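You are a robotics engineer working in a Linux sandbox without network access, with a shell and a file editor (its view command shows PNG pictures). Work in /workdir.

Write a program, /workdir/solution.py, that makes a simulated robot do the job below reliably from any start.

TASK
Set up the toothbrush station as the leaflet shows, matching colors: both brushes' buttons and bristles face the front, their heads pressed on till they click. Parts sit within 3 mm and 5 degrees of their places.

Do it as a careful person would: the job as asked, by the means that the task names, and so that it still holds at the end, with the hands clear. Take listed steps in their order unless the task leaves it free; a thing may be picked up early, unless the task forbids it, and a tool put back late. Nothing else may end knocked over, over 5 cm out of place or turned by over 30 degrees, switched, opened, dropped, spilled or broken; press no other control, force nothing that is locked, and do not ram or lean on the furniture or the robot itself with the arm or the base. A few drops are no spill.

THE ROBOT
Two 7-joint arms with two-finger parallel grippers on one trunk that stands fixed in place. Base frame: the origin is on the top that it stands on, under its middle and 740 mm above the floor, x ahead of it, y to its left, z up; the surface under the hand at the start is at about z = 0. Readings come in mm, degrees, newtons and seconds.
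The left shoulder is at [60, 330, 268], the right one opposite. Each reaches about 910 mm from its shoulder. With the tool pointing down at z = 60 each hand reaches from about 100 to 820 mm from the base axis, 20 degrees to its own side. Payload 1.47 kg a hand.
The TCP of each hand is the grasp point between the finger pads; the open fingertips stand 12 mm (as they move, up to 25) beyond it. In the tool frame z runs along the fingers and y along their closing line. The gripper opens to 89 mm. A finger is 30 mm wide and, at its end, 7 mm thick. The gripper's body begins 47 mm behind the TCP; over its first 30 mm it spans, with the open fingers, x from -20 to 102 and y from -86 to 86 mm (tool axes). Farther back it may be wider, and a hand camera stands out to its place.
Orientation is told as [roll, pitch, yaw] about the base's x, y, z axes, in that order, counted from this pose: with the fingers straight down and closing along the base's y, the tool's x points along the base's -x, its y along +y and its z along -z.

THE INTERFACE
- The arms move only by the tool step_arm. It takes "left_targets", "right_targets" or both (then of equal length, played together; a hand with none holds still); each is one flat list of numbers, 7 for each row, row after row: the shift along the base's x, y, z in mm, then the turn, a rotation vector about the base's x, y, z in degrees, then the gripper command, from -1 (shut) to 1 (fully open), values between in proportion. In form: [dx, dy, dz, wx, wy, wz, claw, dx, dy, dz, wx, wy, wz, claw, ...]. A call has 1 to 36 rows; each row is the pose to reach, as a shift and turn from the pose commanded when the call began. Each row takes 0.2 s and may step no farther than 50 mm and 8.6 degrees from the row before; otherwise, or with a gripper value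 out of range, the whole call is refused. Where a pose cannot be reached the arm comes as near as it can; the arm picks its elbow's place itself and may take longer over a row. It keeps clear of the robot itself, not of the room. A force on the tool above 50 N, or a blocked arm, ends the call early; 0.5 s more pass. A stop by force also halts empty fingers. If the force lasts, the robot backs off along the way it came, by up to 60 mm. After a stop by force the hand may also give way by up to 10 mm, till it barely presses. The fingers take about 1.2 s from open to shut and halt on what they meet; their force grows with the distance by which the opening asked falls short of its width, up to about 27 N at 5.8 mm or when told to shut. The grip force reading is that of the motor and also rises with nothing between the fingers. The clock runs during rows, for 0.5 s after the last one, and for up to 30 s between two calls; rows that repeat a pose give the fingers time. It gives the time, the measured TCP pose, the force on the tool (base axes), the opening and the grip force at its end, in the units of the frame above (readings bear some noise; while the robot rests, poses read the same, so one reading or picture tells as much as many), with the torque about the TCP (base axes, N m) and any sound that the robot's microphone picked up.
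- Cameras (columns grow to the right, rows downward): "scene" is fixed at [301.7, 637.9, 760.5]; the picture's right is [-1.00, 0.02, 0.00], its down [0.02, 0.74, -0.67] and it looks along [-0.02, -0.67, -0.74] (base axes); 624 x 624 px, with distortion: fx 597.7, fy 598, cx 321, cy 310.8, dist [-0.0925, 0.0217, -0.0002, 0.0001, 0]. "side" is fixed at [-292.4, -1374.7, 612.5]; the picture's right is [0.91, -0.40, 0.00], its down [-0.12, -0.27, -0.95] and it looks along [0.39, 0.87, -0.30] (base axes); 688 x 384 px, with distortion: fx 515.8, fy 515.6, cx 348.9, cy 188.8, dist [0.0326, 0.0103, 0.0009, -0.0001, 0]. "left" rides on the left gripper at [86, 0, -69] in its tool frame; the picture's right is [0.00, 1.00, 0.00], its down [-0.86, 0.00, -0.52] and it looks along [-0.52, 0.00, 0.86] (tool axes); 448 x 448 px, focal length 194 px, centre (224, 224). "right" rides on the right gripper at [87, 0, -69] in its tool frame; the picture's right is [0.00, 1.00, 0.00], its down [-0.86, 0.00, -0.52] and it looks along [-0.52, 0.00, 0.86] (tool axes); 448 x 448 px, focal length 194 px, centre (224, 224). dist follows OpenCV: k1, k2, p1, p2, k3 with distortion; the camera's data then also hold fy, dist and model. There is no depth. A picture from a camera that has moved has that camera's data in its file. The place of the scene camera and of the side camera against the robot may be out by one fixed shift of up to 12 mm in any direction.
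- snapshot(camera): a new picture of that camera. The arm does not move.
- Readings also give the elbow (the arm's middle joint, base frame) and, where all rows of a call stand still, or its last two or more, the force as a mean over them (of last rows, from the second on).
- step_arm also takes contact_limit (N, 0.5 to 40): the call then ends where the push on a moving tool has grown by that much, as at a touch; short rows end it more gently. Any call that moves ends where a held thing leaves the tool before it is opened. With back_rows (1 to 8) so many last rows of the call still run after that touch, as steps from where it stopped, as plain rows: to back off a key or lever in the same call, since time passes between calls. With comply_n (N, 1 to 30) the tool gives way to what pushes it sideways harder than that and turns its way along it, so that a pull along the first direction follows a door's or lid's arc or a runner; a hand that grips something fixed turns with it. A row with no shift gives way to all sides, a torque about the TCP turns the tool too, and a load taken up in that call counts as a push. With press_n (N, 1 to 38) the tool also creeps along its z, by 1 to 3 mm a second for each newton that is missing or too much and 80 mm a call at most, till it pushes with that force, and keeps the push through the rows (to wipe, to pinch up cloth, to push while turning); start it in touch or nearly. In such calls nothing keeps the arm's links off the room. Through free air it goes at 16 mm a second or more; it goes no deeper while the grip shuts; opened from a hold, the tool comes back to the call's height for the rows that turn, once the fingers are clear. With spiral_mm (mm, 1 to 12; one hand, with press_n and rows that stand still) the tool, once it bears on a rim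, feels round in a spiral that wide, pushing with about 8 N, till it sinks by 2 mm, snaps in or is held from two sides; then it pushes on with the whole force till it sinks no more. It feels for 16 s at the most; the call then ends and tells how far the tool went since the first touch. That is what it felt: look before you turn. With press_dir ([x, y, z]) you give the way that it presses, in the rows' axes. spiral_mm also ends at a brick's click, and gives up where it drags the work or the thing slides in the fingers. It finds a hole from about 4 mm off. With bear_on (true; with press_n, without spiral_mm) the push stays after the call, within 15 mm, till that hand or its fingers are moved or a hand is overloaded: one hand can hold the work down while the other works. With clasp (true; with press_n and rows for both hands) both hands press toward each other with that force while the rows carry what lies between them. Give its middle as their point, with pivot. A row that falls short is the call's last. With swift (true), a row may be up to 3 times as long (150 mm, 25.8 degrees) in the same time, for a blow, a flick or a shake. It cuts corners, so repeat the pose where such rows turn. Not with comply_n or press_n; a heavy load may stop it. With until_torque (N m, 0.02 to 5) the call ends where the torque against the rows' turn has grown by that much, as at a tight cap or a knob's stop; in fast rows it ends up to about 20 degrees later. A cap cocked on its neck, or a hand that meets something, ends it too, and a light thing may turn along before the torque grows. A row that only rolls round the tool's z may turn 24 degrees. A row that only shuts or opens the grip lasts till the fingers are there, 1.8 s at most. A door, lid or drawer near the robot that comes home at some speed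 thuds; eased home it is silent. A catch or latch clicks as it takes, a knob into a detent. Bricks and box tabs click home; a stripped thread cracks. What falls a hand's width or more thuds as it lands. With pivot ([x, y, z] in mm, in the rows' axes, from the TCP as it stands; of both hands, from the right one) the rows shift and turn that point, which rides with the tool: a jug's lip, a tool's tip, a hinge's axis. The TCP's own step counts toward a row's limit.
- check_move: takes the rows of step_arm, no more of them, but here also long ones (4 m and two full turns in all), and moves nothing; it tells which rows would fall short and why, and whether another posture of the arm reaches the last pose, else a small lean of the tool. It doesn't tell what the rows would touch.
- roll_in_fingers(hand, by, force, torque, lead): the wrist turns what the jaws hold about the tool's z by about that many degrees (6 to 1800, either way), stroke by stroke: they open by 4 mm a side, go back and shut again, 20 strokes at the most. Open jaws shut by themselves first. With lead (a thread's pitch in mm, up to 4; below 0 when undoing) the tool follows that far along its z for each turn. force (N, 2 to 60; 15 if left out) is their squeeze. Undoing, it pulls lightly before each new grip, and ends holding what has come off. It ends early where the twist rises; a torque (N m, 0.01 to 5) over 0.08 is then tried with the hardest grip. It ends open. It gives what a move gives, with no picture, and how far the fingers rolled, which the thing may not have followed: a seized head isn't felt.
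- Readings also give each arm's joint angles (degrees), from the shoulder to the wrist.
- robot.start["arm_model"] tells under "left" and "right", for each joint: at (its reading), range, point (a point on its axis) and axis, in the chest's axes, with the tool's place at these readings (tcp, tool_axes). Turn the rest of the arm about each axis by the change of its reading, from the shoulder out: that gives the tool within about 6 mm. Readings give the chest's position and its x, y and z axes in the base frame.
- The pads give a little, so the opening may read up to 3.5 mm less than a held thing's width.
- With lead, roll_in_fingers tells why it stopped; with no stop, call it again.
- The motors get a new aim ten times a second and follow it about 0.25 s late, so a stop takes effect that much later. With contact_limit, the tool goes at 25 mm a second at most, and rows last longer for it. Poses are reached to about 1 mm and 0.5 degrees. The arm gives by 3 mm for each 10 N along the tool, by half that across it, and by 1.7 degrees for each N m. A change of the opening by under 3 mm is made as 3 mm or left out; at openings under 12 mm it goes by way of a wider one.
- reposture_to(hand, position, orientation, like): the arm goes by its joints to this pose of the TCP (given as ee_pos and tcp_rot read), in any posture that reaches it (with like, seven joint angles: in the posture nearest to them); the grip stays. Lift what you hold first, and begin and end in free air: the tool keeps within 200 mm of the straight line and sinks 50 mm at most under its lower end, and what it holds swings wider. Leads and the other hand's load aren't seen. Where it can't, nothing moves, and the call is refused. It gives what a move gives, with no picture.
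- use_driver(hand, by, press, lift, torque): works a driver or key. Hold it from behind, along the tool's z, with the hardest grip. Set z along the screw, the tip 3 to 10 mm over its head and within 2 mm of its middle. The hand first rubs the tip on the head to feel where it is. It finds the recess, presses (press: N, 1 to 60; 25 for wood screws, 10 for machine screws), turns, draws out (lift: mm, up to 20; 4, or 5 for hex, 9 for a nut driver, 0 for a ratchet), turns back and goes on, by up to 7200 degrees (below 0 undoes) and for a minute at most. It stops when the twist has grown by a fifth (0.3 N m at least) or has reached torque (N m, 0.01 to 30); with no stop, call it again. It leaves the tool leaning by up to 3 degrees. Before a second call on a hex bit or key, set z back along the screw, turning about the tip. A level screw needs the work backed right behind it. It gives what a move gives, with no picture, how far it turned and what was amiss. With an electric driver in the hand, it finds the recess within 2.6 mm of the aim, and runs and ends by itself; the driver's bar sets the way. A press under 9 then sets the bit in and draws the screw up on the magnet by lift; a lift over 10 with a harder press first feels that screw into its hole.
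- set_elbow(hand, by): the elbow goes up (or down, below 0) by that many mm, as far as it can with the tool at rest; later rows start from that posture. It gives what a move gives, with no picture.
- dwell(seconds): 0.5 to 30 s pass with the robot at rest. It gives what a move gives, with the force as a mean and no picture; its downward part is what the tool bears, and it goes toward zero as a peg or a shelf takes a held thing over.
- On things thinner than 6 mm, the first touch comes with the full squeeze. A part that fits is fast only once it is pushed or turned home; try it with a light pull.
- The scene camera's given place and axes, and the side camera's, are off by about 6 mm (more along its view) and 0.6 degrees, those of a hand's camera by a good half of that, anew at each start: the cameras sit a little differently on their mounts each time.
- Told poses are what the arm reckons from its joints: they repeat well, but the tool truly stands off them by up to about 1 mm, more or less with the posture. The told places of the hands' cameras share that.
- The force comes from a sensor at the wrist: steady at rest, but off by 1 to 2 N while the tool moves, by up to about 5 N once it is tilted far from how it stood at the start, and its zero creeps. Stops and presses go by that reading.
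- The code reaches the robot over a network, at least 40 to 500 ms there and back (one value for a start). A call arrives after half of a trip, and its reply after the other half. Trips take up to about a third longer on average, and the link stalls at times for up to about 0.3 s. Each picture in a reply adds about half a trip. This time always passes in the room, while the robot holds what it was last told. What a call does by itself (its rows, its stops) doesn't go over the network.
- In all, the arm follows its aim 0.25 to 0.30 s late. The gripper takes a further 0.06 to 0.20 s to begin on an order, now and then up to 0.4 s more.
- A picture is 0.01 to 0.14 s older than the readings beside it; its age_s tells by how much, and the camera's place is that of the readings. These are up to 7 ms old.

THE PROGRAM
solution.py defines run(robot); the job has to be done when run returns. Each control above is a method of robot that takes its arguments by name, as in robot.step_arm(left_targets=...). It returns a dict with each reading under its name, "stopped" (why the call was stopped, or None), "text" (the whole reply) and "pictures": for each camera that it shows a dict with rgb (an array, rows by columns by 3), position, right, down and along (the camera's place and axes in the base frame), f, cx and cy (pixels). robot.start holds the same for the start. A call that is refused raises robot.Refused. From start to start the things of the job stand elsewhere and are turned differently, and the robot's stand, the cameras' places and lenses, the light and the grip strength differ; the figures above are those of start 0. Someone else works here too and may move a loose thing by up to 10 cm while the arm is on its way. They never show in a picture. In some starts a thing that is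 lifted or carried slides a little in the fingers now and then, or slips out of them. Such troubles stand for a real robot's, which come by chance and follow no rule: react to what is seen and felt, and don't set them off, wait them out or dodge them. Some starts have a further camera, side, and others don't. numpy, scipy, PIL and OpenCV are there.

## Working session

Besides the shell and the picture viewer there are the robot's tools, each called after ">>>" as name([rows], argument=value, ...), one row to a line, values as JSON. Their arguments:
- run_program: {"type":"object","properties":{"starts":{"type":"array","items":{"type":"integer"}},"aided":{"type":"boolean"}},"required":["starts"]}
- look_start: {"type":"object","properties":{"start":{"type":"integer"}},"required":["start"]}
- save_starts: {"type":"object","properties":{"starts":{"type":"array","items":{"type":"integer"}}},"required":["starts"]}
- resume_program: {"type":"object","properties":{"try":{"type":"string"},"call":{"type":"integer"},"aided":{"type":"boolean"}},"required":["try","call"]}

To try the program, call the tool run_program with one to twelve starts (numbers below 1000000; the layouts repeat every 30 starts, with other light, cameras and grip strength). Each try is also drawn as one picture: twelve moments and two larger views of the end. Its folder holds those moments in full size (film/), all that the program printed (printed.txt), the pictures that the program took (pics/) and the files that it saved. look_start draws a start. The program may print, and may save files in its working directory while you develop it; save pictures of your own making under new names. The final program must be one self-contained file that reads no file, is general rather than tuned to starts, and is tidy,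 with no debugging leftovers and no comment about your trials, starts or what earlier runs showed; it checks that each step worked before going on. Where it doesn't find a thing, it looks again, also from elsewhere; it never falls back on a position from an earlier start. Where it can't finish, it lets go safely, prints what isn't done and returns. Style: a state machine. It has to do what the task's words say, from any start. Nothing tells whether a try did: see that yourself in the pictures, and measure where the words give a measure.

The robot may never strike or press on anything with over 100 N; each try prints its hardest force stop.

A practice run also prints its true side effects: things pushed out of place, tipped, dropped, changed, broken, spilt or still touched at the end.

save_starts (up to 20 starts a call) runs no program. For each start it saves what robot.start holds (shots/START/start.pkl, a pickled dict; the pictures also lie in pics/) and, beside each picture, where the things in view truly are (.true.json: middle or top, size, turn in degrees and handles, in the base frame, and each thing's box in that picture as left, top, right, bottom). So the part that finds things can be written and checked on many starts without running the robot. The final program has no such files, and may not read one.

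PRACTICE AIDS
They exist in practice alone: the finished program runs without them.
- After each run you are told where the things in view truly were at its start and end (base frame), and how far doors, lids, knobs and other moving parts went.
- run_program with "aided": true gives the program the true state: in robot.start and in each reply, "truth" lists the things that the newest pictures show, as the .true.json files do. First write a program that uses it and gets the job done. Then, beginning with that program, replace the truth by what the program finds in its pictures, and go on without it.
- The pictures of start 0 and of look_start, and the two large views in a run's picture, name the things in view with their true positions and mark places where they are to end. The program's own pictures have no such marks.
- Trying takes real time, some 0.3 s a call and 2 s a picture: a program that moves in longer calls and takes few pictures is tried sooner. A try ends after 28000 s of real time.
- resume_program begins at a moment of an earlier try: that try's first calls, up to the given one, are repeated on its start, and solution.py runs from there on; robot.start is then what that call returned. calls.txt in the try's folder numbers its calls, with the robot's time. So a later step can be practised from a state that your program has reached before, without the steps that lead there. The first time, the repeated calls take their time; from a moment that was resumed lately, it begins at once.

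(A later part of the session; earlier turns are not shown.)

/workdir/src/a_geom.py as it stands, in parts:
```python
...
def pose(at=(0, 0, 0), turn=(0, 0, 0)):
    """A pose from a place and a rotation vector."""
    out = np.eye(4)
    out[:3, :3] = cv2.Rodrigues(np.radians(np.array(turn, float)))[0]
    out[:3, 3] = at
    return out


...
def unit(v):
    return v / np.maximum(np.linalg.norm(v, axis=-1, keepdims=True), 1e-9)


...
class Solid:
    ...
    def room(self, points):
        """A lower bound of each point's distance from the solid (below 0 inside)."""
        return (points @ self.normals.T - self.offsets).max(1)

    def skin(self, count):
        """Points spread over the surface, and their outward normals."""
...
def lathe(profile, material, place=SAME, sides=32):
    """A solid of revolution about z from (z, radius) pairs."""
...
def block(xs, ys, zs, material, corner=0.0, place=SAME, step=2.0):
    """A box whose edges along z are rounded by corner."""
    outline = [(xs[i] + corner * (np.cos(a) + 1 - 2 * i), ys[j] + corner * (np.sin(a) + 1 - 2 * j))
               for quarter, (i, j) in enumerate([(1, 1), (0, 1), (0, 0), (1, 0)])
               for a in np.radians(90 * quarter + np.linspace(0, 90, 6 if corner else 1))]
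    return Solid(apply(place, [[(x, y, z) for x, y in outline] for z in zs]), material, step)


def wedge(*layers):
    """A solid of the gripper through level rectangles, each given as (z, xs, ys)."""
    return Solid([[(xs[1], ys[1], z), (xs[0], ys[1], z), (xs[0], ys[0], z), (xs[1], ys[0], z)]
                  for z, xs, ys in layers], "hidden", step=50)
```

```bash
cd /workdir && cat > src/b_things.py <<'E'


# ---------------------------------------------------------------------- the things and the gripper
# A part's own frame has its origin at its foot, x to its back, y to its left and z up.

BOARD_TOP = 8.0
BOARD_HALF = np.array([160.0, 390.0])
BASE_TOP = 26.0

# Where the fingers may take a part: a point on its axis, the width there, how far the tips go past the
# point, the yaws of the hand that are allowed (None: any) and a cost.
Hold = namedtuple("Hold", "at width depth yaws cost")

# Where a part belongs: on what, its place there, the way in and that way's length past the mouth.
Seat = namedtuple("Seat", "on at way length")


class Thing:
    """A rigid thing. Its pose is in the base frame, or in the tool's frame while an arm holds it."""

    def __init__(self, name, solids, key=0, grain=4.0, holds=(), seat=None, faced=False):
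        self.name, self.solids, self.holds, self.seat, self.faced = name, solids, holds, seat, faced
        self.key, self.grain = solids[key], grain
        self.pose = self.holder = None
        self.placed = False
        self.corners = np.vstack([s.corners for s in solids])
        low, high = self.corners.min(0), self.corners.max(0)
        self.middle, self.height = (low + high) / 2, high[2]

    @lru_cache(None)
    def cloud(self):
        """Surface points a few millimetres apart."""
        points = np.vstack([s.points for s in self.solids] + [s.skin(int(s.radius ** 2) + 20)[0] for s in self.solids])
        return points[np.unique(np.round(points / max(4.0, self.grain * 0.7)), axis=0, return_index=True)[1]]

    @lru_cache(None)
    def probes(self):
        """Surface points that show, with their normals and materials."""
        found = []
        for solid in self.solids:
            points, normals = solid.skin(max(32, 160 // len(self.solids)))
            bare = np.all([other.room(points + normals * 0.5) > 0 for other in self.solids], axis=0)
            found.append((points[bare], normals[bare], np.full(bare.sum(), MATERIALS.index(solid.material))))
        return [np.concatenate(column) for column in zip(*found)]


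def make_board():
    return Thing("board", [block((-160, 160), (-390, 390), (-BOARD_TOP, 0), "board", 12, step=8)], grain=24)


def make_base():
    solids = [lathe([(BASE_TOP, 18.5), (48, 18.5)], colour, pose((-18, y, 0)))
              for colour, y in (("pink", -30), ("blue", 30))]
    solids += [block((-50, 50), (-130, 130), (0, BASE_TOP), "grey", 15),
               block((-50.05, -49), (-46.2, 46.2), (4.2, 19), "black"),
               lathe([(BASE_TOP, 15), (42, 15)], "white", pose((31, 0, 0)))]
    solids += [lathe([(BASE_TOP, 25), (30, 25), (34, 23)], "white", pose((0, y, 0))) for y in (92, -92)]
    for colour, y in (("green", -80), ("yellow", -104)):
        solids += [lathe([(33, 9.3), (34.1, 9.3)], colour, pose((0, y, 0)), 16),
                   lathe([(34, 2.5), (48, 2.5), (50, 1)], "white", pose((0, y, 0)), 8)]
    return Thing("base", solids, grain=8, faced=True)


def make_drawer(base):
    solids = [block((0, 72.4), (-44.7, 44.7), (0, 12), "white", 3), block((-4, 0), (-50, 50), (0, 18.5), "white"),
              block((-24, -4), (-8, 8), (0, 18), "white", 1)]
    holds = [Hold((-22.5, 0, 10), 16, 7, (0, 180), 0), Hold((-20, 0, 9), 16, 3, (0, 180), 2)]
    return Thing("drawer", solids, 0, 8, holds, Seat(base, (-50, 0, 4.2), X, 72.4), faced=True)


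def make_timer(base):
    solids = [lathe([(71, 10.8), (79.5, 10.8)], "orange"), lathe([(0, 10.8), (8, 10.8)], "orange"),
              lathe([(8, 10.5), (71, 10.5)], "glass"), lathe([(9, 6.5), (15, 8), (23, 6.5)], "sand", sides=12)]
    holds = [Hold((0, 0, 68), 21.6, 15, None, 0), Hold((0, 0, 45), 21.6, 10, None, 2),
             Hold((0, 0, 14), 21.6, 12, None, 3)]
    return Thing("sand timer", solids, 0, 4, holds, Seat(base, (31, 0, BASE_TOP), -Z, 16))


def make_head(colour, seat, depth):
    solids = [block((-11, -2.3), (-4, 4), (59.5, 76), colour), lathe([(0, 6.3), (1, 6.9), (10, 6.9)], colour, sides=16),
              lathe([(10, 7), (24, 7), (36, 4.6)], "white", sides=16), lathe([(36, 4.6), (54.5, 3.2)], "white", sides=16),
              block((-2.3, 2.6), (-5.3, 5.3), (54.5, 77.5), "white", 1.5)]
    holds = [Hold((0, 0, 70), 10.7, depth, (0, 180), 0), Hold((0, 0, 21), 14, 6, None, 30)]
    return Thing(colour + " head", solids, 0, 3, holds, seat, faced=True)


def make_cover(base):
    solids = [lathe([(95.5, 8.7), (108, 8.7), (110, 6.7)], "white", sides=16), lathe([(0, 29), (95.5, 29)], "glass")]
    holds = [Hold((0, 0, 104), 17.5, 6, None, 0), Hold((0, 0, 72), 58, 12, None, 6)]
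    return Thing("cover", solids, 0, 4, holds, Seat(base, (0, -92, BASE_TOP), -Z, 8))


def make_cup(base):
    holds = [Hold((0, 0, 68), 53.5, 12, None, 0), Hold((0, 0, 48), 54.5, 12, None, 2),
             Hold((0, 0, 16), 56, 12, None, 3)]
    return Thing("cup", [lathe([(0, 28.3), (78.5, 25.9), (80, 24.4)], "red")], 0, 8, holds,
                 Seat(base, (0, 92, BASE_TOP), -Z, 8))


def make_handle(colour, base, y):
    solids = [lathe([(85, 14), (110, 13.25), (139.6, 10.95), (146.6, 6.3)], colour),
              lathe([(0, 13), (2, 14), (85, 14)], "white"),
              lathe([(146.6, 2.5), (162.4, 2.5), (165, 1)], "steel", sides=8),
              lathe([(12, 5.1), (14.6, 5.1)], "white", pose((0, 0, 103.1), (0, -90, 0)), 16)]
    off_the_button = (0, 15, -15, 30, -30, 180, 165, -165, 150, -150)
    holds = [Hold((0, 0, 128), 24.4, 13, off_the_button, 0), Hold((0, 0, 66), 28, 8, None, 12)]
    return Thing(colour + " handle", solids, 0, 5, holds, Seat(base, (-18, y, BASE_TOP), -Z, 22), faced=True)


def make_parts(base):
    """The parts in the leaflet's order."""
    handles = [make_handle("blue", base, 30), make_handle("pink", base, -30)]
    spares = [make_head(colour, Seat(base, (0, y, 34), -Z, 16), 5) for colour, y in (("green", -80), ("yellow", -104))]
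    heads = [make_head(colour, Seat(handle, (0, 0, 146.6), -Z, 18.4), 13)
             for colour, handle in zip(("blue", "pink"), handles)]
    return [make_drawer(base), make_timer(base), *spares, make_cover(base), make_cup(base), *handles, *heads]


def tip_reach(gap):
    """How far the fingertips stand beyond the TCP at this opening."""
    return float(np.sqrt(55 ** 2 - (gap / 2 - 8.9) ** 2) - 30)


@lru_cache(None)
def gripper(gap):
    """The hand's solids in the tool frame, for an opening in whole millimetres."""
    tip, half, elbow, wide = tip_reach(gap), gap / 2, 53 + 0.4 * gap, (-15, 15)
    solids = []
    for side in (1, -1):
        def across(inner, outer):
            return sorted((side * inner, side * outer))
        solids += [wedge((tip - 6, wide, across(half, half + 7)), (tip, wide, across(half, half + 7))),
                   wedge((tip - 38, wide, across(half, half + 12)), (tip - 6, wide, across(half, half + 12))),
                   wedge((-64, (-17, 17), across(10, elbow)), (tip - 62, (-17, 17), across(half * 0.8, elbow)),
                         (tip - 38, (-17, 17), across(half, half + 18)))]
    return solids + [wedge((-130, (-37, 37), (-52, 52)), (-47, (-25, 25), (-52, 52))),
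                     wedge((-120, (-60, -30), (-25, 25)), (-75, (-60, -30), (-25, 25))),
                     wedge((-130, (30, 108), (-16, 16)), (-96, (30, 108), (-16, 16)), (-58, (68, 108), (-16, 16))),
                     lathe([(-300, 62), (-170, 62), (-130, 48)], "hidden", sides=8)]
E
cat > src/c_sight.py <<'E'


# ---------------------------------------------------------------------- pictures

# Each material's log brightness, log red/green and log blue/green, counted from the board's.
COLOURS = {
    "board": (0, 0, 0), "table": (0.25, 0.16, 0.03), "white": (0.1, 0.16, 0.09), "grey": (-0.6, 0.13, 0.14),
    "black": (-1.8, 0.13, 0.13), "steel": (-0.5, 0.13, 0.09), "glass": (-0.25, 0.0, 0.11), "sand": (-0.5, 0.25, -0.05),
    "red": (-0.85, 1.05, -0.03), "orange": (-0.5, 0.62, -0.57), "blue": (-0.85, -0.32, 0.6),
    "pink": (-0.55, 0.69, 0.31), "green": (-0.55, -0.36, -0.46), "yellow": (-0.25, 0.3, -0.78), "hidden": (0, 0, 0),
}
MATERIALS = list(COLOURS)
PALETTE = np.array([COLOURS[m] for m in MATERIALS])
TABLE, WHITE, GLASS, SAND, HIDDEN = (MATERIALS.index(m) for m in ("table", "white", "glass", "sand", "hidden"))


def colour_features(rgb):
    log = np.log(np.maximum(rgb, 0) + 10.0)
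    return np.stack([log.mean(-1), log[..., 0] - log[..., 1], log[..., 2] - log[..., 1]], -1)


def board_colour(features):
    """The colour of the lit board, taken as the commonest greenish one; None if it hardly shows."""
    pixels = features[::3, ::3].reshape(-1, 3)
    pixels = pixels[(pixels[:, 0] > 4) & (pixels[:, 1] < -0.03) & (pixels[:, 1] > -0.35) & (pixels[:, 2] < 0.02)]
    if len(pixels) < 500:
        return None
    for share in (0.6, 0.8):
        miss = np.linalg.norm(pixels[:, 1:] - np.median(pixels[:, 1:], 0), axis=1)
        pixels = pixels[miss <= np.quantile(miss, share)]
    return np.median(pixels[pixels[:, 0] >= np.median(pixels[:, 0])], 0)


def resemblance(features):
    """For each material, how likely each pixel shows it."""
    light, hue = features[..., 0], features[..., 1:] - PALETTE[WHITE, 1:]
    likes = []
    for usual, *tint in PALETTE[:HIDDEN] - PALETTE[WHITE] * (0, 1, 1):
        strength = np.linalg.norm(tint)
        share = np.clip(hue @ unit(np.array(tint)), 0.55 * strength, 1.4 * strength)
        miss = np.linalg.norm(hue - share[..., None] * unit(np.array(tint)), axis=-1) / (0.035 + 0.13 * strength)
        shade = np.maximum(usual - light, 0) / 0.7 + np.maximum(light - usual, 0) / 0.35
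        likes.append(1 / (1 + (miss ** 2 + shade ** 2) / 5) ** 4 / (1 + 4 * strength))
    likes = np.array(likes, np.float32)
    return likes / (likes.sum(0) + 0.002)
E
cat > dev/lib.py <<'E'
import sys,pickle,glob,json
def load(mods='abcdef'):
    g={}
    src=''.join(open(f).read() for f in sorted(glob.glob('/workdir/src/[%s]_*.py'%mods)))
    open('/tmp/sol_%s.py'%mods,'w').write(src)
    exec(compile(src,'/tmp/sol_%s.py'%mods,'exec'),g); return g
E
cat > dev/t1.py <<'E'
import sys; sys.path.insert(0,'/workdir/dev')
from lib import *; globals().update(load('abc'))
SHOW=np.array([(60,120,80),(200,180,120),(255,255,255),(110,110,130),(0,0,0),(170,170,170),(0,200,220),(120,70,30),(255,0,0),(255,130,0),(0,0,255),(255,100,200),(0,255,0),(255,255,0)],float)
def cls(rgb):
    F=colour_features(cv2.GaussianBlur(rgb.astype(np.float32),(0,0),.7)); P=resemblance(F-board_colour(F)); return np.einsum('mij,mc->ijc',P,SHOW).astype(np.uint8)
if __name__=='__main__':
    ims=[]
    for f in sys.argv[1:]:
        rgb=cv2.imread(f)[...,::-1]; ims.append(np.vstack([rgb[:350][::-1,::-1],cls(rgb)[:350][::-1,::-1]]))
    n=4; cv2.imwrite('/tmp/m.png',np.vstack([np.hstack(ims[i:i+n]) for i in range(0,len(ims),n)])[...,::-1])
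E
python3 dev/t1.py shots/0/pics/000_left.png shots/18/pics/000_left.png shots/23/pics/000_right.png shots/11/pics/000_right.png runs/009_start9/pics/112_right.png runs/010_start9/pics/232_left.png runs/006_start0/pics/109_left.png runs/006_start0/pics/044_right.png
```

```text
(no output)
```

View /tmp/m.png

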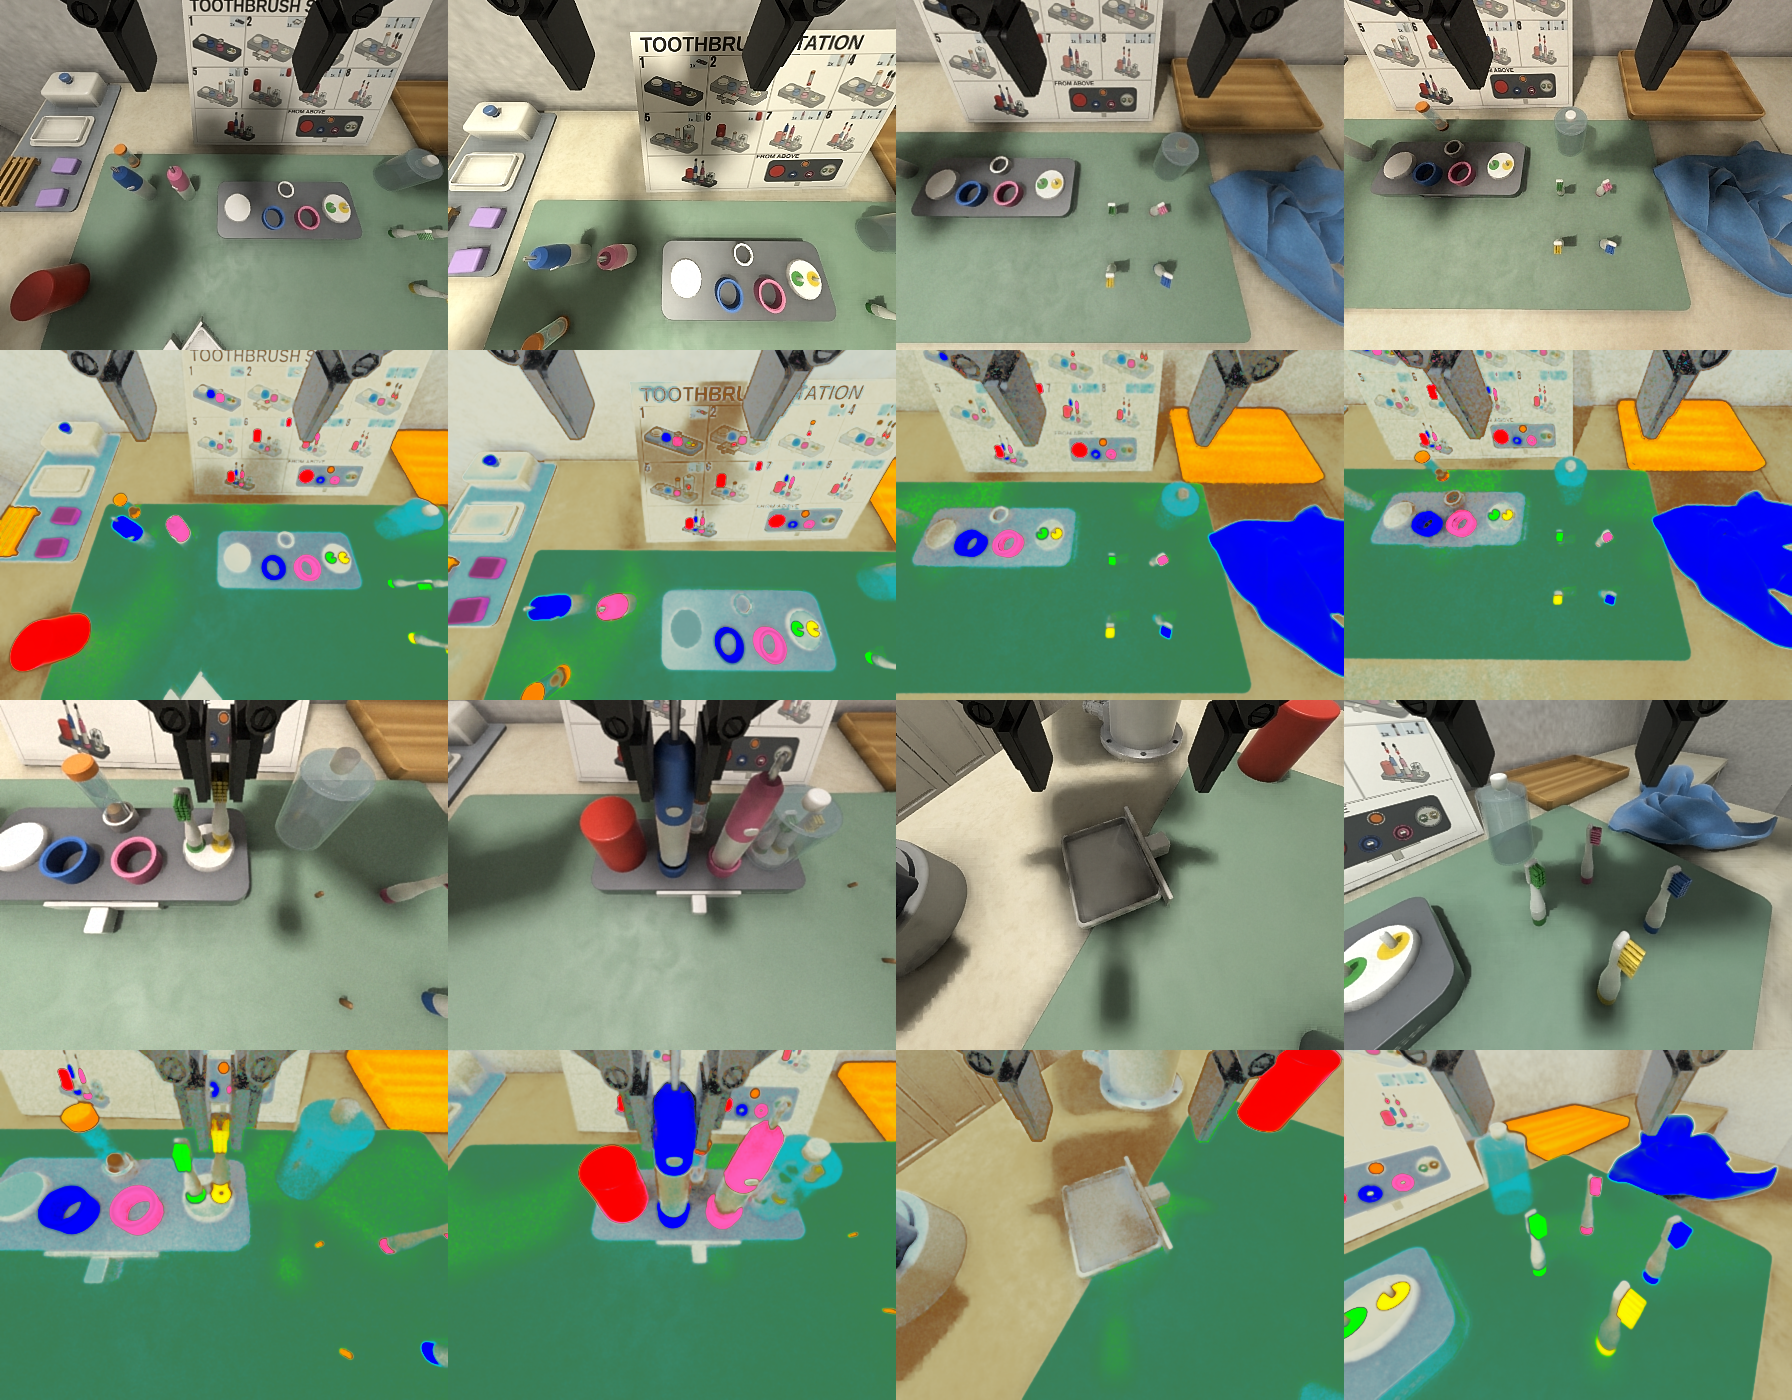

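```bash
cd /workdir; ls; cat src/a_geom.py
```

```text
dev
pics
runs
shots
solution.py
src
start0
summ.py
"""Sets up the toothbrush station: a state machine over two arms, guided by the hand cameras."""
import heapq
import itertools
import re
from collections import Counter, namedtuple
from functools import lru_cache

import cv2
import numpy as np
from scipy.spatial.transform import Rotation

# ---------------------------------------------------------------------- poses (4 x 4; mm and degrees)

X, Y, Z = np.eye(3)
SAME = np.eye(4)


def pose(at=(0, 0, 0), turn=(0, 0, 0)):
    """A pose from a place and a rotation vector."""
    out = np.eye(4)
    out[:3, :3] = cv2.Rodrigues(np.radians(np.array(turn, float)))[0]
    out[:3, 3] = at
    return out


def spin(axis, angle):
    return pose(turn=axis * angle)


def inverse(p):
    out = np.eye(4)
    out[:3, :3] = p[:3, :3].T
    out[:3, 3] = -p[:3, :3].T @ p[:3, 3]
    return out


def apply(p, points):
    return np.asarray(points, float) @ p[:3, :3].T + p[:3, 3]


def unit(v):
    return v / np.maximum(np.linalg.norm(v, axis=-1, keepdims=True), 1e-9)


def turn_between(a, b):
    """The rotation vector, in base axes, that takes pose a's axes to pose b's."""
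    return Rotation.from_matrix(b[:3, :3] @ a[:3, :3].T).as_rotvec(degrees=True)


def angle_between(a, b):
    return float(np.linalg.norm(turn_between(a, b)))


def distance(a, b):
    return float(np.linalg.norm(a[:3, 3] - b[:3, 3]))


def blend(a, b, share):
    out = pose(turn=turn_between(a, b) * share) @ a
    out[:3, 3] = a[:3, 3] + (b[:3, 3] - a[:3, 3]) * share
    return out


def lean(p):
    """The angle of a pose's z from straight up."""
    return float(np.degrees(np.arccos(np.clip(p[2, 2], -1, 1))))


def lean_and_yaw(p):
    """Splits a pose's turn into a yaw and the level rotation vector that then tips it."""
    tip = unit(np.cross(Z, p[:3, 2])) * lean(p)
    level = pose(turn=-tip) @ p
    return tip, float(np.degrees(np.arctan2(level[1, 0], level[0, 0])))


def upright(p):
    return pose(p[:3, 3], Z * lean_and_yaw(p)[1])


def nearest_turn(angle, to=0.0):
    return to + (angle - to + 180) % 360 - 180


DOWN = spin(Y, 180)


def tool_pose(at, yaw=0.0, pitch=0.0, roll=0.0):
    return pose(at) @ spin(Z, yaw) @ spin(Y, pitch) @ spin(X, roll) @ DOWN


# ---------------------------------------------------------------------- convex solids

class Solid:
    """A convex solid lofted through a stack of outlines, with sample points along its edges."""

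    def __init__(self, rings, material, step=2.0):
        rings = np.array(rings, float)
        k, n, _ = rings.shape
        self.rings, self.material, self.corners = rings, material, rings.reshape(-1, 3)
        self.middle = self.corners.mean(0)
        self.radius = np.linalg.norm(self.corners - self.middle, axis=1).max()
        ahead = np.roll(rings, -1, axis=1)
        sides = np.cross(ahead[:-1] - rings[:-1], rings[1:] - rings[:-1]).reshape(-1, 3)
        caps = [np.cross(r - r.mean(0), a - r.mean(0)).sum(0) for r, a in zip(rings[[0, -1]], ahead[[0, -1]])]
        anchors = np.vstack([rings[:-1].reshape(-1, 3), rings[0, :1], rings[-1, :1]])
        normals = unit(np.vstack([sides, caps]))
        self.normals = normals * np.sign(((anchors - self.middle) * normals).sum(1))[:, None]
        self.offsets = (anchors * self.normals).sum(1)
        side = np.arange((k - 1) * n).reshape(k - 1, n)
        layers = np.vstack([np.full(n, side.size), side, np.full(n, side.size + 1)])
        starts = np.vstack([self.corners, rings[:-1].reshape(-1, 3)])
        spans = np.vstack([ahead.reshape(-1, 3), rings[1:].reshape(-1, 3)]) - starts
        faces = np.vstack([np.stack([layers[:-1].ravel(), layers[1:].ravel()], 1),
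                           np.stack([side.ravel(), np.roll(side, 1, axis=1).ravel()], 1)])
        counts = np.maximum(1, np.round(np.linalg.norm(spans, axis=1) / step)).astype(int)
        edge = np.repeat(np.arange(len(counts)), counts)
        share = np.concatenate([(np.arange(c) + 0.5) / c for c in counts])
        self.points = starts[edge] + spans[edge] * share[:, None]
        self.spans = spans[edge] / counts[edge, None]
        self.faces = faces[edge]
        self.sharp = (self.normals[self.faces[:, 0]] * self.normals[self.faces[:, 1]]).sum(1) < 0.6

    def outline(self, eye):
        """Which edge samples lie on the silhouette or on a crease that faces the eye."""
        front = (self.normals @ eye > self.offsets)[self.faces]
        return (front[:, 0] != front[:, 1]) | (self.sharp & front[:, 0])

    def hit(self, eye, rays):
        """How far along each unit ray the solid begins (inf where it is missed)."""
        depth = np.full(len(rays), np.inf)
        to = self.middle - eye
        near = np.flatnonzero(to @ to - (rays @ to) ** 2 < self.radius ** 2)
        if len(near):
            rate = rays[near] @ self.normals.T
            at = (self.offsets - self.normals @ eye) / np.where(rate == 0, 1e-12, rate)
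            enter = np.where(rate < 0, at, -np.inf).max(1)
            leave = np.where(rate >= 0, at, np.inf).min(1)
            depth[near] = np.where((enter < leave) & (enter > 0), enter, np.inf)
        return depth

    def room(self, points):
        """A lower bound of each point's distance from the solid (below 0 inside)."""
        return (points @ self.normals.T - self.offsets).max(1)

    def skin(self, count):
        """Points spread over the surface, and their outward normals."""
        rings = np.vstack([self.rings[:1] * 0 + self.rings[0].mean(0), self.rings,
                           self.rings[:1] * 0 + self.rings[-1].mean(0)])
        ahead = np.roll(rings, -1, axis=1)
        triangles = np.concatenate([np.stack([rings[:-1], ahead[:-1], rings[1:]], 2),
                                    np.stack([ahead[1:], rings[1:], ahead[:-1]], 2)]).reshape(-1, 3, 3)
        areas = np.linalg.norm(np.cross(triangles[:, 1] - triangles[:, 0], triangles[:, 2] - triangles[:, 0]), axis=1)
        chosen = np.searchsorted(np.cumsum(areas) / areas.sum(), (np.arange(count) + 0.5) / count)
        shares = np.random.default_rng(0).dirichlet(np.ones(3), count)
        points = (triangles[chosen] * shares[:, :, None]).sum(1)
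        return points, self.normals[(points @ self.normals.T - self.offsets).argmax(1)]


def lathe(profile, material, place=SAME, sides=32):
    """A solid of revolution about z from (z, radius) pairs."""
    angles = np.arange(sides) * 2 * np.pi / sides
    grow = 2 / (1 + np.cos(np.pi / sides))
    rings = [np.stack([r * grow * np.cos(angles), r * grow * np.sin(angles), np.full(sides, z)], 1)
             for z, r in profile]
    return Solid(apply(place, rings), material)


def block(xs, ys, zs, material, corner=0.0, place=SAME, step=2.0):
    """A box whose edges along z are rounded by corner."""
    outline = [(xs[i] + corner * (np.cos(a) + 1 - 2 * i), ys[j] + corner * (np.sin(a) + 1 - 2 * j))
               for quarter, (i, j) in enumerate([(1, 1), (0, 1), (0, 0), (1, 0)])
               for a in np.radians(90 * quarter + np.linspace(0, 90, 6 if corner else 1))]
    return Solid(apply(place, [[(x, y, z) for x, y in outline] for z in zs]), material, step)


def wedge(*layers):
    """A solid of the gripper through level rectangles, each given as (z, xs, ys)."""
    return Solid([[(xs[1], ys[1], z), (xs[0], ys[1], z), (xs[0], ys[0], z), (xs[1], ys[0], z)]
                  for z, xs, ys in layers], "hidden", step=50)
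```

```bash
cd /workdir; cat src/b_things.py; cat src/c_sight.py
```

```text
# ---------------------------------------------------------------------- the things and the gripper
# A part's own frame has its origin at its foot, x to its back, y to its left and z up.

BOARD_TOP = 8.0
BOARD_HALF = np.array([160.0, 390.0])
BASE_TOP = 26.0

# Where the fingers may take a part: a point on its axis, the width there, how far the tips go past the
# point, the yaws of the hand that are allowed (None: any) and a cost.
Hold = namedtuple("Hold", "at width depth yaws cost")

# Where a part belongs: on what, its place there, the way in and that way's length past the mouth.
Seat = namedtuple("Seat", "on at way length")


class Thing:
    """A rigid thing. Its pose is in the base frame, or in the tool's frame while an arm holds it."""

    def __init__(self, name, solids, key=0, grain=4.0, holds=(), seat=None, faced=False):
        self.name, self.solids, self.holds, self.seat, self.faced = name, solids, holds, seat, faced
        self.key, self.grain = solids[key], grain
        self.pose = self.holder = None
        self.placed = False
        self.corners = np.vstack([s.corners for s in solids])
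        low, high = self.corners.min(0), self.corners.max(0)
        self.middle, self.height = (low + high) / 2, high[2]

    @lru_cache(None)
    def cloud(self):
        """Surface points a few millimetres apart."""
        points = np.vstack([s.points for s in self.solids] + [s.skin(int(s.radius ** 2) + 20)[0] for s in self.solids])
        return points[np.unique(np.round(points / max(4.0, self.grain * 0.7)), axis=0, return_index=True)[1]]

    @lru_cache(None)
    def probes(self):
        """Surface points that show, with their normals and materials."""
        found = []
        for solid in self.solids:
            points, normals = solid.skin(max(32, 160 // len(self.solids)))
            bare = np.all([other.room(points + normals * 0.5) > 0 for other in self.solids], axis=0)
            found.append((points[bare], normals[bare], np.full(bare.sum(), MATERIALS.index(solid.material))))
        return [np.concatenate(column) for column in zip(*found)]


def make_board():
    return Thing("board", [block((-160, 160), (-390, 390), (-BOARD_TOP, 0), "board", 12, step=8)], grain=24)


def make_base():
    solids = [lathe([(BASE_TOP, 18.5), (48, 18.5)], colour, pose((-18, y, 0)))
              for colour, y in (("pink", -30), ("blue", 30))]
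    solids += [block((-50, 50), (-130, 130), (0, BASE_TOP), "grey", 15),
               block((-50.05, -49), (-46.2, 46.2), (4.2, 19), "black"),
               lathe([(BASE_TOP, 15), (42, 15)], "white", pose((31, 0, 0)))]
    solids += [lathe([(BASE_TOP, 25), (30, 25), (34, 23)], "white", pose((0, y, 0))) for y in (92, -92)]
    for colour, y in (("green", -80), ("yellow", -104)):
        solids += [lathe([(33, 9.3), (34.1, 9.3)], colour, pose((0, y, 0)), 16),
                   lathe([(34, 2.5), (48, 2.5), (50, 1)], "white", pose((0, y, 0)), 8)]
    return Thing("base", solids, grain=8, faced=True)


def make_drawer(base):
    solids = [block((0, 72.4), (-44.7, 44.7), (0, 12), "white", 3), block((-4, 0), (-50, 50), (0, 18.5), "white"),
              block((-24, -4), (-8, 8), (0, 18), "white", 1)]
    holds = [Hold((-22.5, 0, 10), 16, 7, (0, 180), 0), Hold((-20, 0, 9), 16, 3, (0, 180), 2)]
    return Thing("drawer", solids, 0, 8, holds, Seat(base, (-50, 0, 4.2), X, 72.4), faced=True)


def make_timer(base):
    solids = [lathe([(71, 10.8), (79.5, 10.8)], "orange"), lathe([(0, 10.8), (8, 10.8)], "orange"),
              lathe([(8, 10.5), (71, 10.5)], "glass"), lathe([(9, 6.5), (15, 8), (23, 6.5)], "sand", sides=12)]
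    holds = [Hold((0, 0, 68), 21.6, 15, None, 0), Hold((0, 0, 45), 21.6, 10, None, 2),
             Hold((0, 0, 14), 21.6, 12, None, 3)]
    return Thing("sand timer", solids, 0, 4, holds, Seat(base, (31, 0, BASE_TOP), -Z, 16))


def make_head(colour, seat, depth):
    solids = [block((-11, -2.3), (-4, 4), (59.5, 76), colour), lathe([(0, 6.3), (1, 6.9), (10, 6.9)], colour, sides=16),
              lathe([(10, 7), (24, 7), (36, 4.6)], "white", sides=16), lathe([(36, 4.6), (54.5, 3.2)], "white", sides=16),
              block((-2.3, 2.6), (-5.3, 5.3), (54.5, 77.5), "white", 1.5)]
    holds = [Hold((0, 0, 70), 10.7, depth, (0, 180), 0), Hold((0, 0, 21), 14, 6, None, 30)]
    return Thing(colour + " head", solids, 0, 3, holds, seat, faced=True)


def make_cover(base):
    solids = [lathe([(95.5, 8.7), (108, 8.7), (110, 6.7)], "white", sides=16), lathe([(0, 29), (95.5, 29)], "glass")]
    holds = [Hold((0, 0, 104), 17.5, 6, None, 0), Hold((0, 0, 72), 58, 12, None, 6)]
    return Thing("cover", solids, 0, 4, holds, Seat(base, (0, -92, BASE_TOP), -Z, 8))


def make_cup(base):
    holds = [Hold((0, 0, 68), 53.5, 12, None, 0), Hold((0, 0, 48), 54.5, 12, None, 2),
             Hold((0, 0, 16), 56, 12, None, 3)]
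    return Thing("cup", [lathe([(0, 28.3), (78.5, 25.9), (80, 24.4)], "red")], 0, 8, holds,
                 Seat(base, (0, 92, BASE_TOP), -Z, 8))


def make_handle(colour, base, y):
    solids = [lathe([(85, 14), (110, 13.25), (139.6, 10.95), (146.6, 6.3)], colour),
              lathe([(0, 13), (2, 14), (85, 14)], "white"),
              lathe([(146.6, 2.5), (162.4, 2.5), (165, 1)], "steel", sides=8),
              lathe([(12, 5.1), (14.6, 5.1)], "white", pose((0, 0, 103.1), (0, -90, 0)), 16)]
    off_the_button = (0, 15, -15, 30, -30, 180, 165, -165, 150, -150)
    holds = [Hold((0, 0, 128), 24.4, 13, off_the_button, 0), Hold((0, 0, 66), 28, 8, None, 12)]
    return Thing(colour + " handle", solids, 0, 5, holds, Seat(base, (-18, y, BASE_TOP), -Z, 22), faced=True)


def make_parts(base):
    """The parts in the leaflet's order."""
    handles = [make_handle("blue", base, 30), make_handle("pink", base, -30)]
    spares = [make_head(colour, Seat(base, (0, y, 34), -Z, 16), 5) for colour, y in (("green", -80), ("yellow", -104))]
    heads = [make_head(colour, Seat(handle, (0, 0, 146.6), -Z, 18.4), 13)
             for colour, handle in zip(("blue", "pink"), handles)]
    return [make_drawer(base), make_timer(base), *spares, make_cover(base), make_cup(base), *handles, *heads]


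def tip_reach(gap):
    """How far the fingertips stand beyond the TCP at this opening."""
    return float(np.sqrt(55 ** 2 - (gap / 2 - 8.9) ** 2) - 30)


@lru_cache(None)
def gripper(gap):
    """The hand's solids in the tool frame, for an opening in whole millimetres."""
    tip, half, elbow, wide = tip_reach(gap), gap / 2, 53 + 0.4 * gap, (-15, 15)
    solids = []
    for side in (1, -1):
        def across(inner, outer):
            return sorted((side * inner, side * outer))
        solids += [wedge((tip - 6, wide, across(half, half + 7)), (tip, wide, across(half, half + 7))),
                   wedge((tip - 38, wide, across(half, half + 12)), (tip - 6, wide, across(half, half + 12))),
                   wedge((-64, (-17, 17), across(10, elbow)), (tip - 62, (-17, 17), across(half * 0.8, elbow)),
                         (tip - 38, (-17, 17), across(half, half + 18)))]
    return solids + [wedge((-130, (-37, 37), (-52, 52)), (-47, (-25, 25), (-52, 52))),
                     wedge((-120, (-60, -30), (-25, 25)), (-75, (-60, -30), (-25, 25))),
                     wedge((-130, (30, 108), (-16, 16)), (-96, (30, 108), (-16, 16)), (-58, (68, 108), (-16, 16))),
                     lathe([(-300, 62), (-170, 62), (-130, 48)], "hidden", sides=8)]


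# ---------------------------------------------------------------------- pictures

# Each material's log brightness, log red/green and log blue/green, counted from the board's.
COLOURS = {
    "board": (0, 0, 0), "table": (0.25, 0.16, 0.03), "white": (0.1, 0.16, 0.09), "grey": (-0.6, 0.13, 0.14),
    "black": (-1.8, 0.13, 0.13), "steel": (-0.5, 0.13, 0.09), "glass": (-0.25, 0.0, 0.11), "sand": (-0.5, 0.25, -0.05),
    "red": (-0.85, 1.05, -0.03), "orange": (-0.5, 0.62, -0.57), "blue": (-0.85, -0.32, 0.6),
    "pink": (-0.55, 0.69, 0.31), "green": (-0.55, -0.36, -0.46), "yellow": (-0.25, 0.3, -0.78), "hidden": (0, 0, 0),
}
MATERIALS = list(COLOURS)
PALETTE = np.array([COLOURS[m] for m in MATERIALS])
TABLE, WHITE, GLASS, SAND, HIDDEN = (MATERIALS.index(m) for m in ("table", "white", "glass", "sand", "hidden"))


def colour_features(rgb):
    log = np.log(np.maximum(rgb, 0) + 10.0)
    return np.stack([log.mean(-1), log[..., 0] - log[..., 1], log[..., 2] - log[..., 1]], -1)


def board_colour(features):
    """The colour of the lit board, taken as the commonest greenish one; None if it hardly shows."""
    pixels = features[::3, ::3].reshape(-1, 3)
    pixels = pixels[(pixels[:, 0] > 4) & (pixels[:, 1] < -0.03) & (pixels[:, 1] > -0.35) & (pixels[:, 2] < 0.02)]
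    if len(pixels) < 500:
        return None
    for share in (0.6, 0.8):
        miss = np.linalg.norm(pixels[:, 1:] - np.median(pixels[:, 1:], 0), axis=1)
        pixels = pixels[miss <= np.quantile(miss, share)]
    return np.median(pixels[pixels[:, 0] >= np.median(pixels[:, 0])], 0)


def resemblance(features):
    """For each material, how likely each pixel shows it."""
    light, hue = features[..., 0], features[..., 1:] - PALETTE[WHITE, 1:]
    likes = []
    for usual, *tint in PALETTE[:HIDDEN] - PALETTE[WHITE] * (0, 1, 1):
        strength = np.linalg.norm(tint)
        share = np.clip(hue @ unit(np.array(tint)), 0.55 * strength, 1.4 * strength)
        miss = np.linalg.norm(hue - share[..., None] * unit(np.array(tint)), axis=-1) / (0.035 + 0.13 * strength)
        shade = np.maximum(usual - light, 0) / 0.7 + np.maximum(light - usual, 0) / 0.35
        likes.append(1 / (1 + (miss ** 2 + shade ** 2) / 5) ** 4 / (1 + 4 * strength))
    likes = np.array(likes, np.float32)
    return likes / (likes.sum(0) + 0.002)
```

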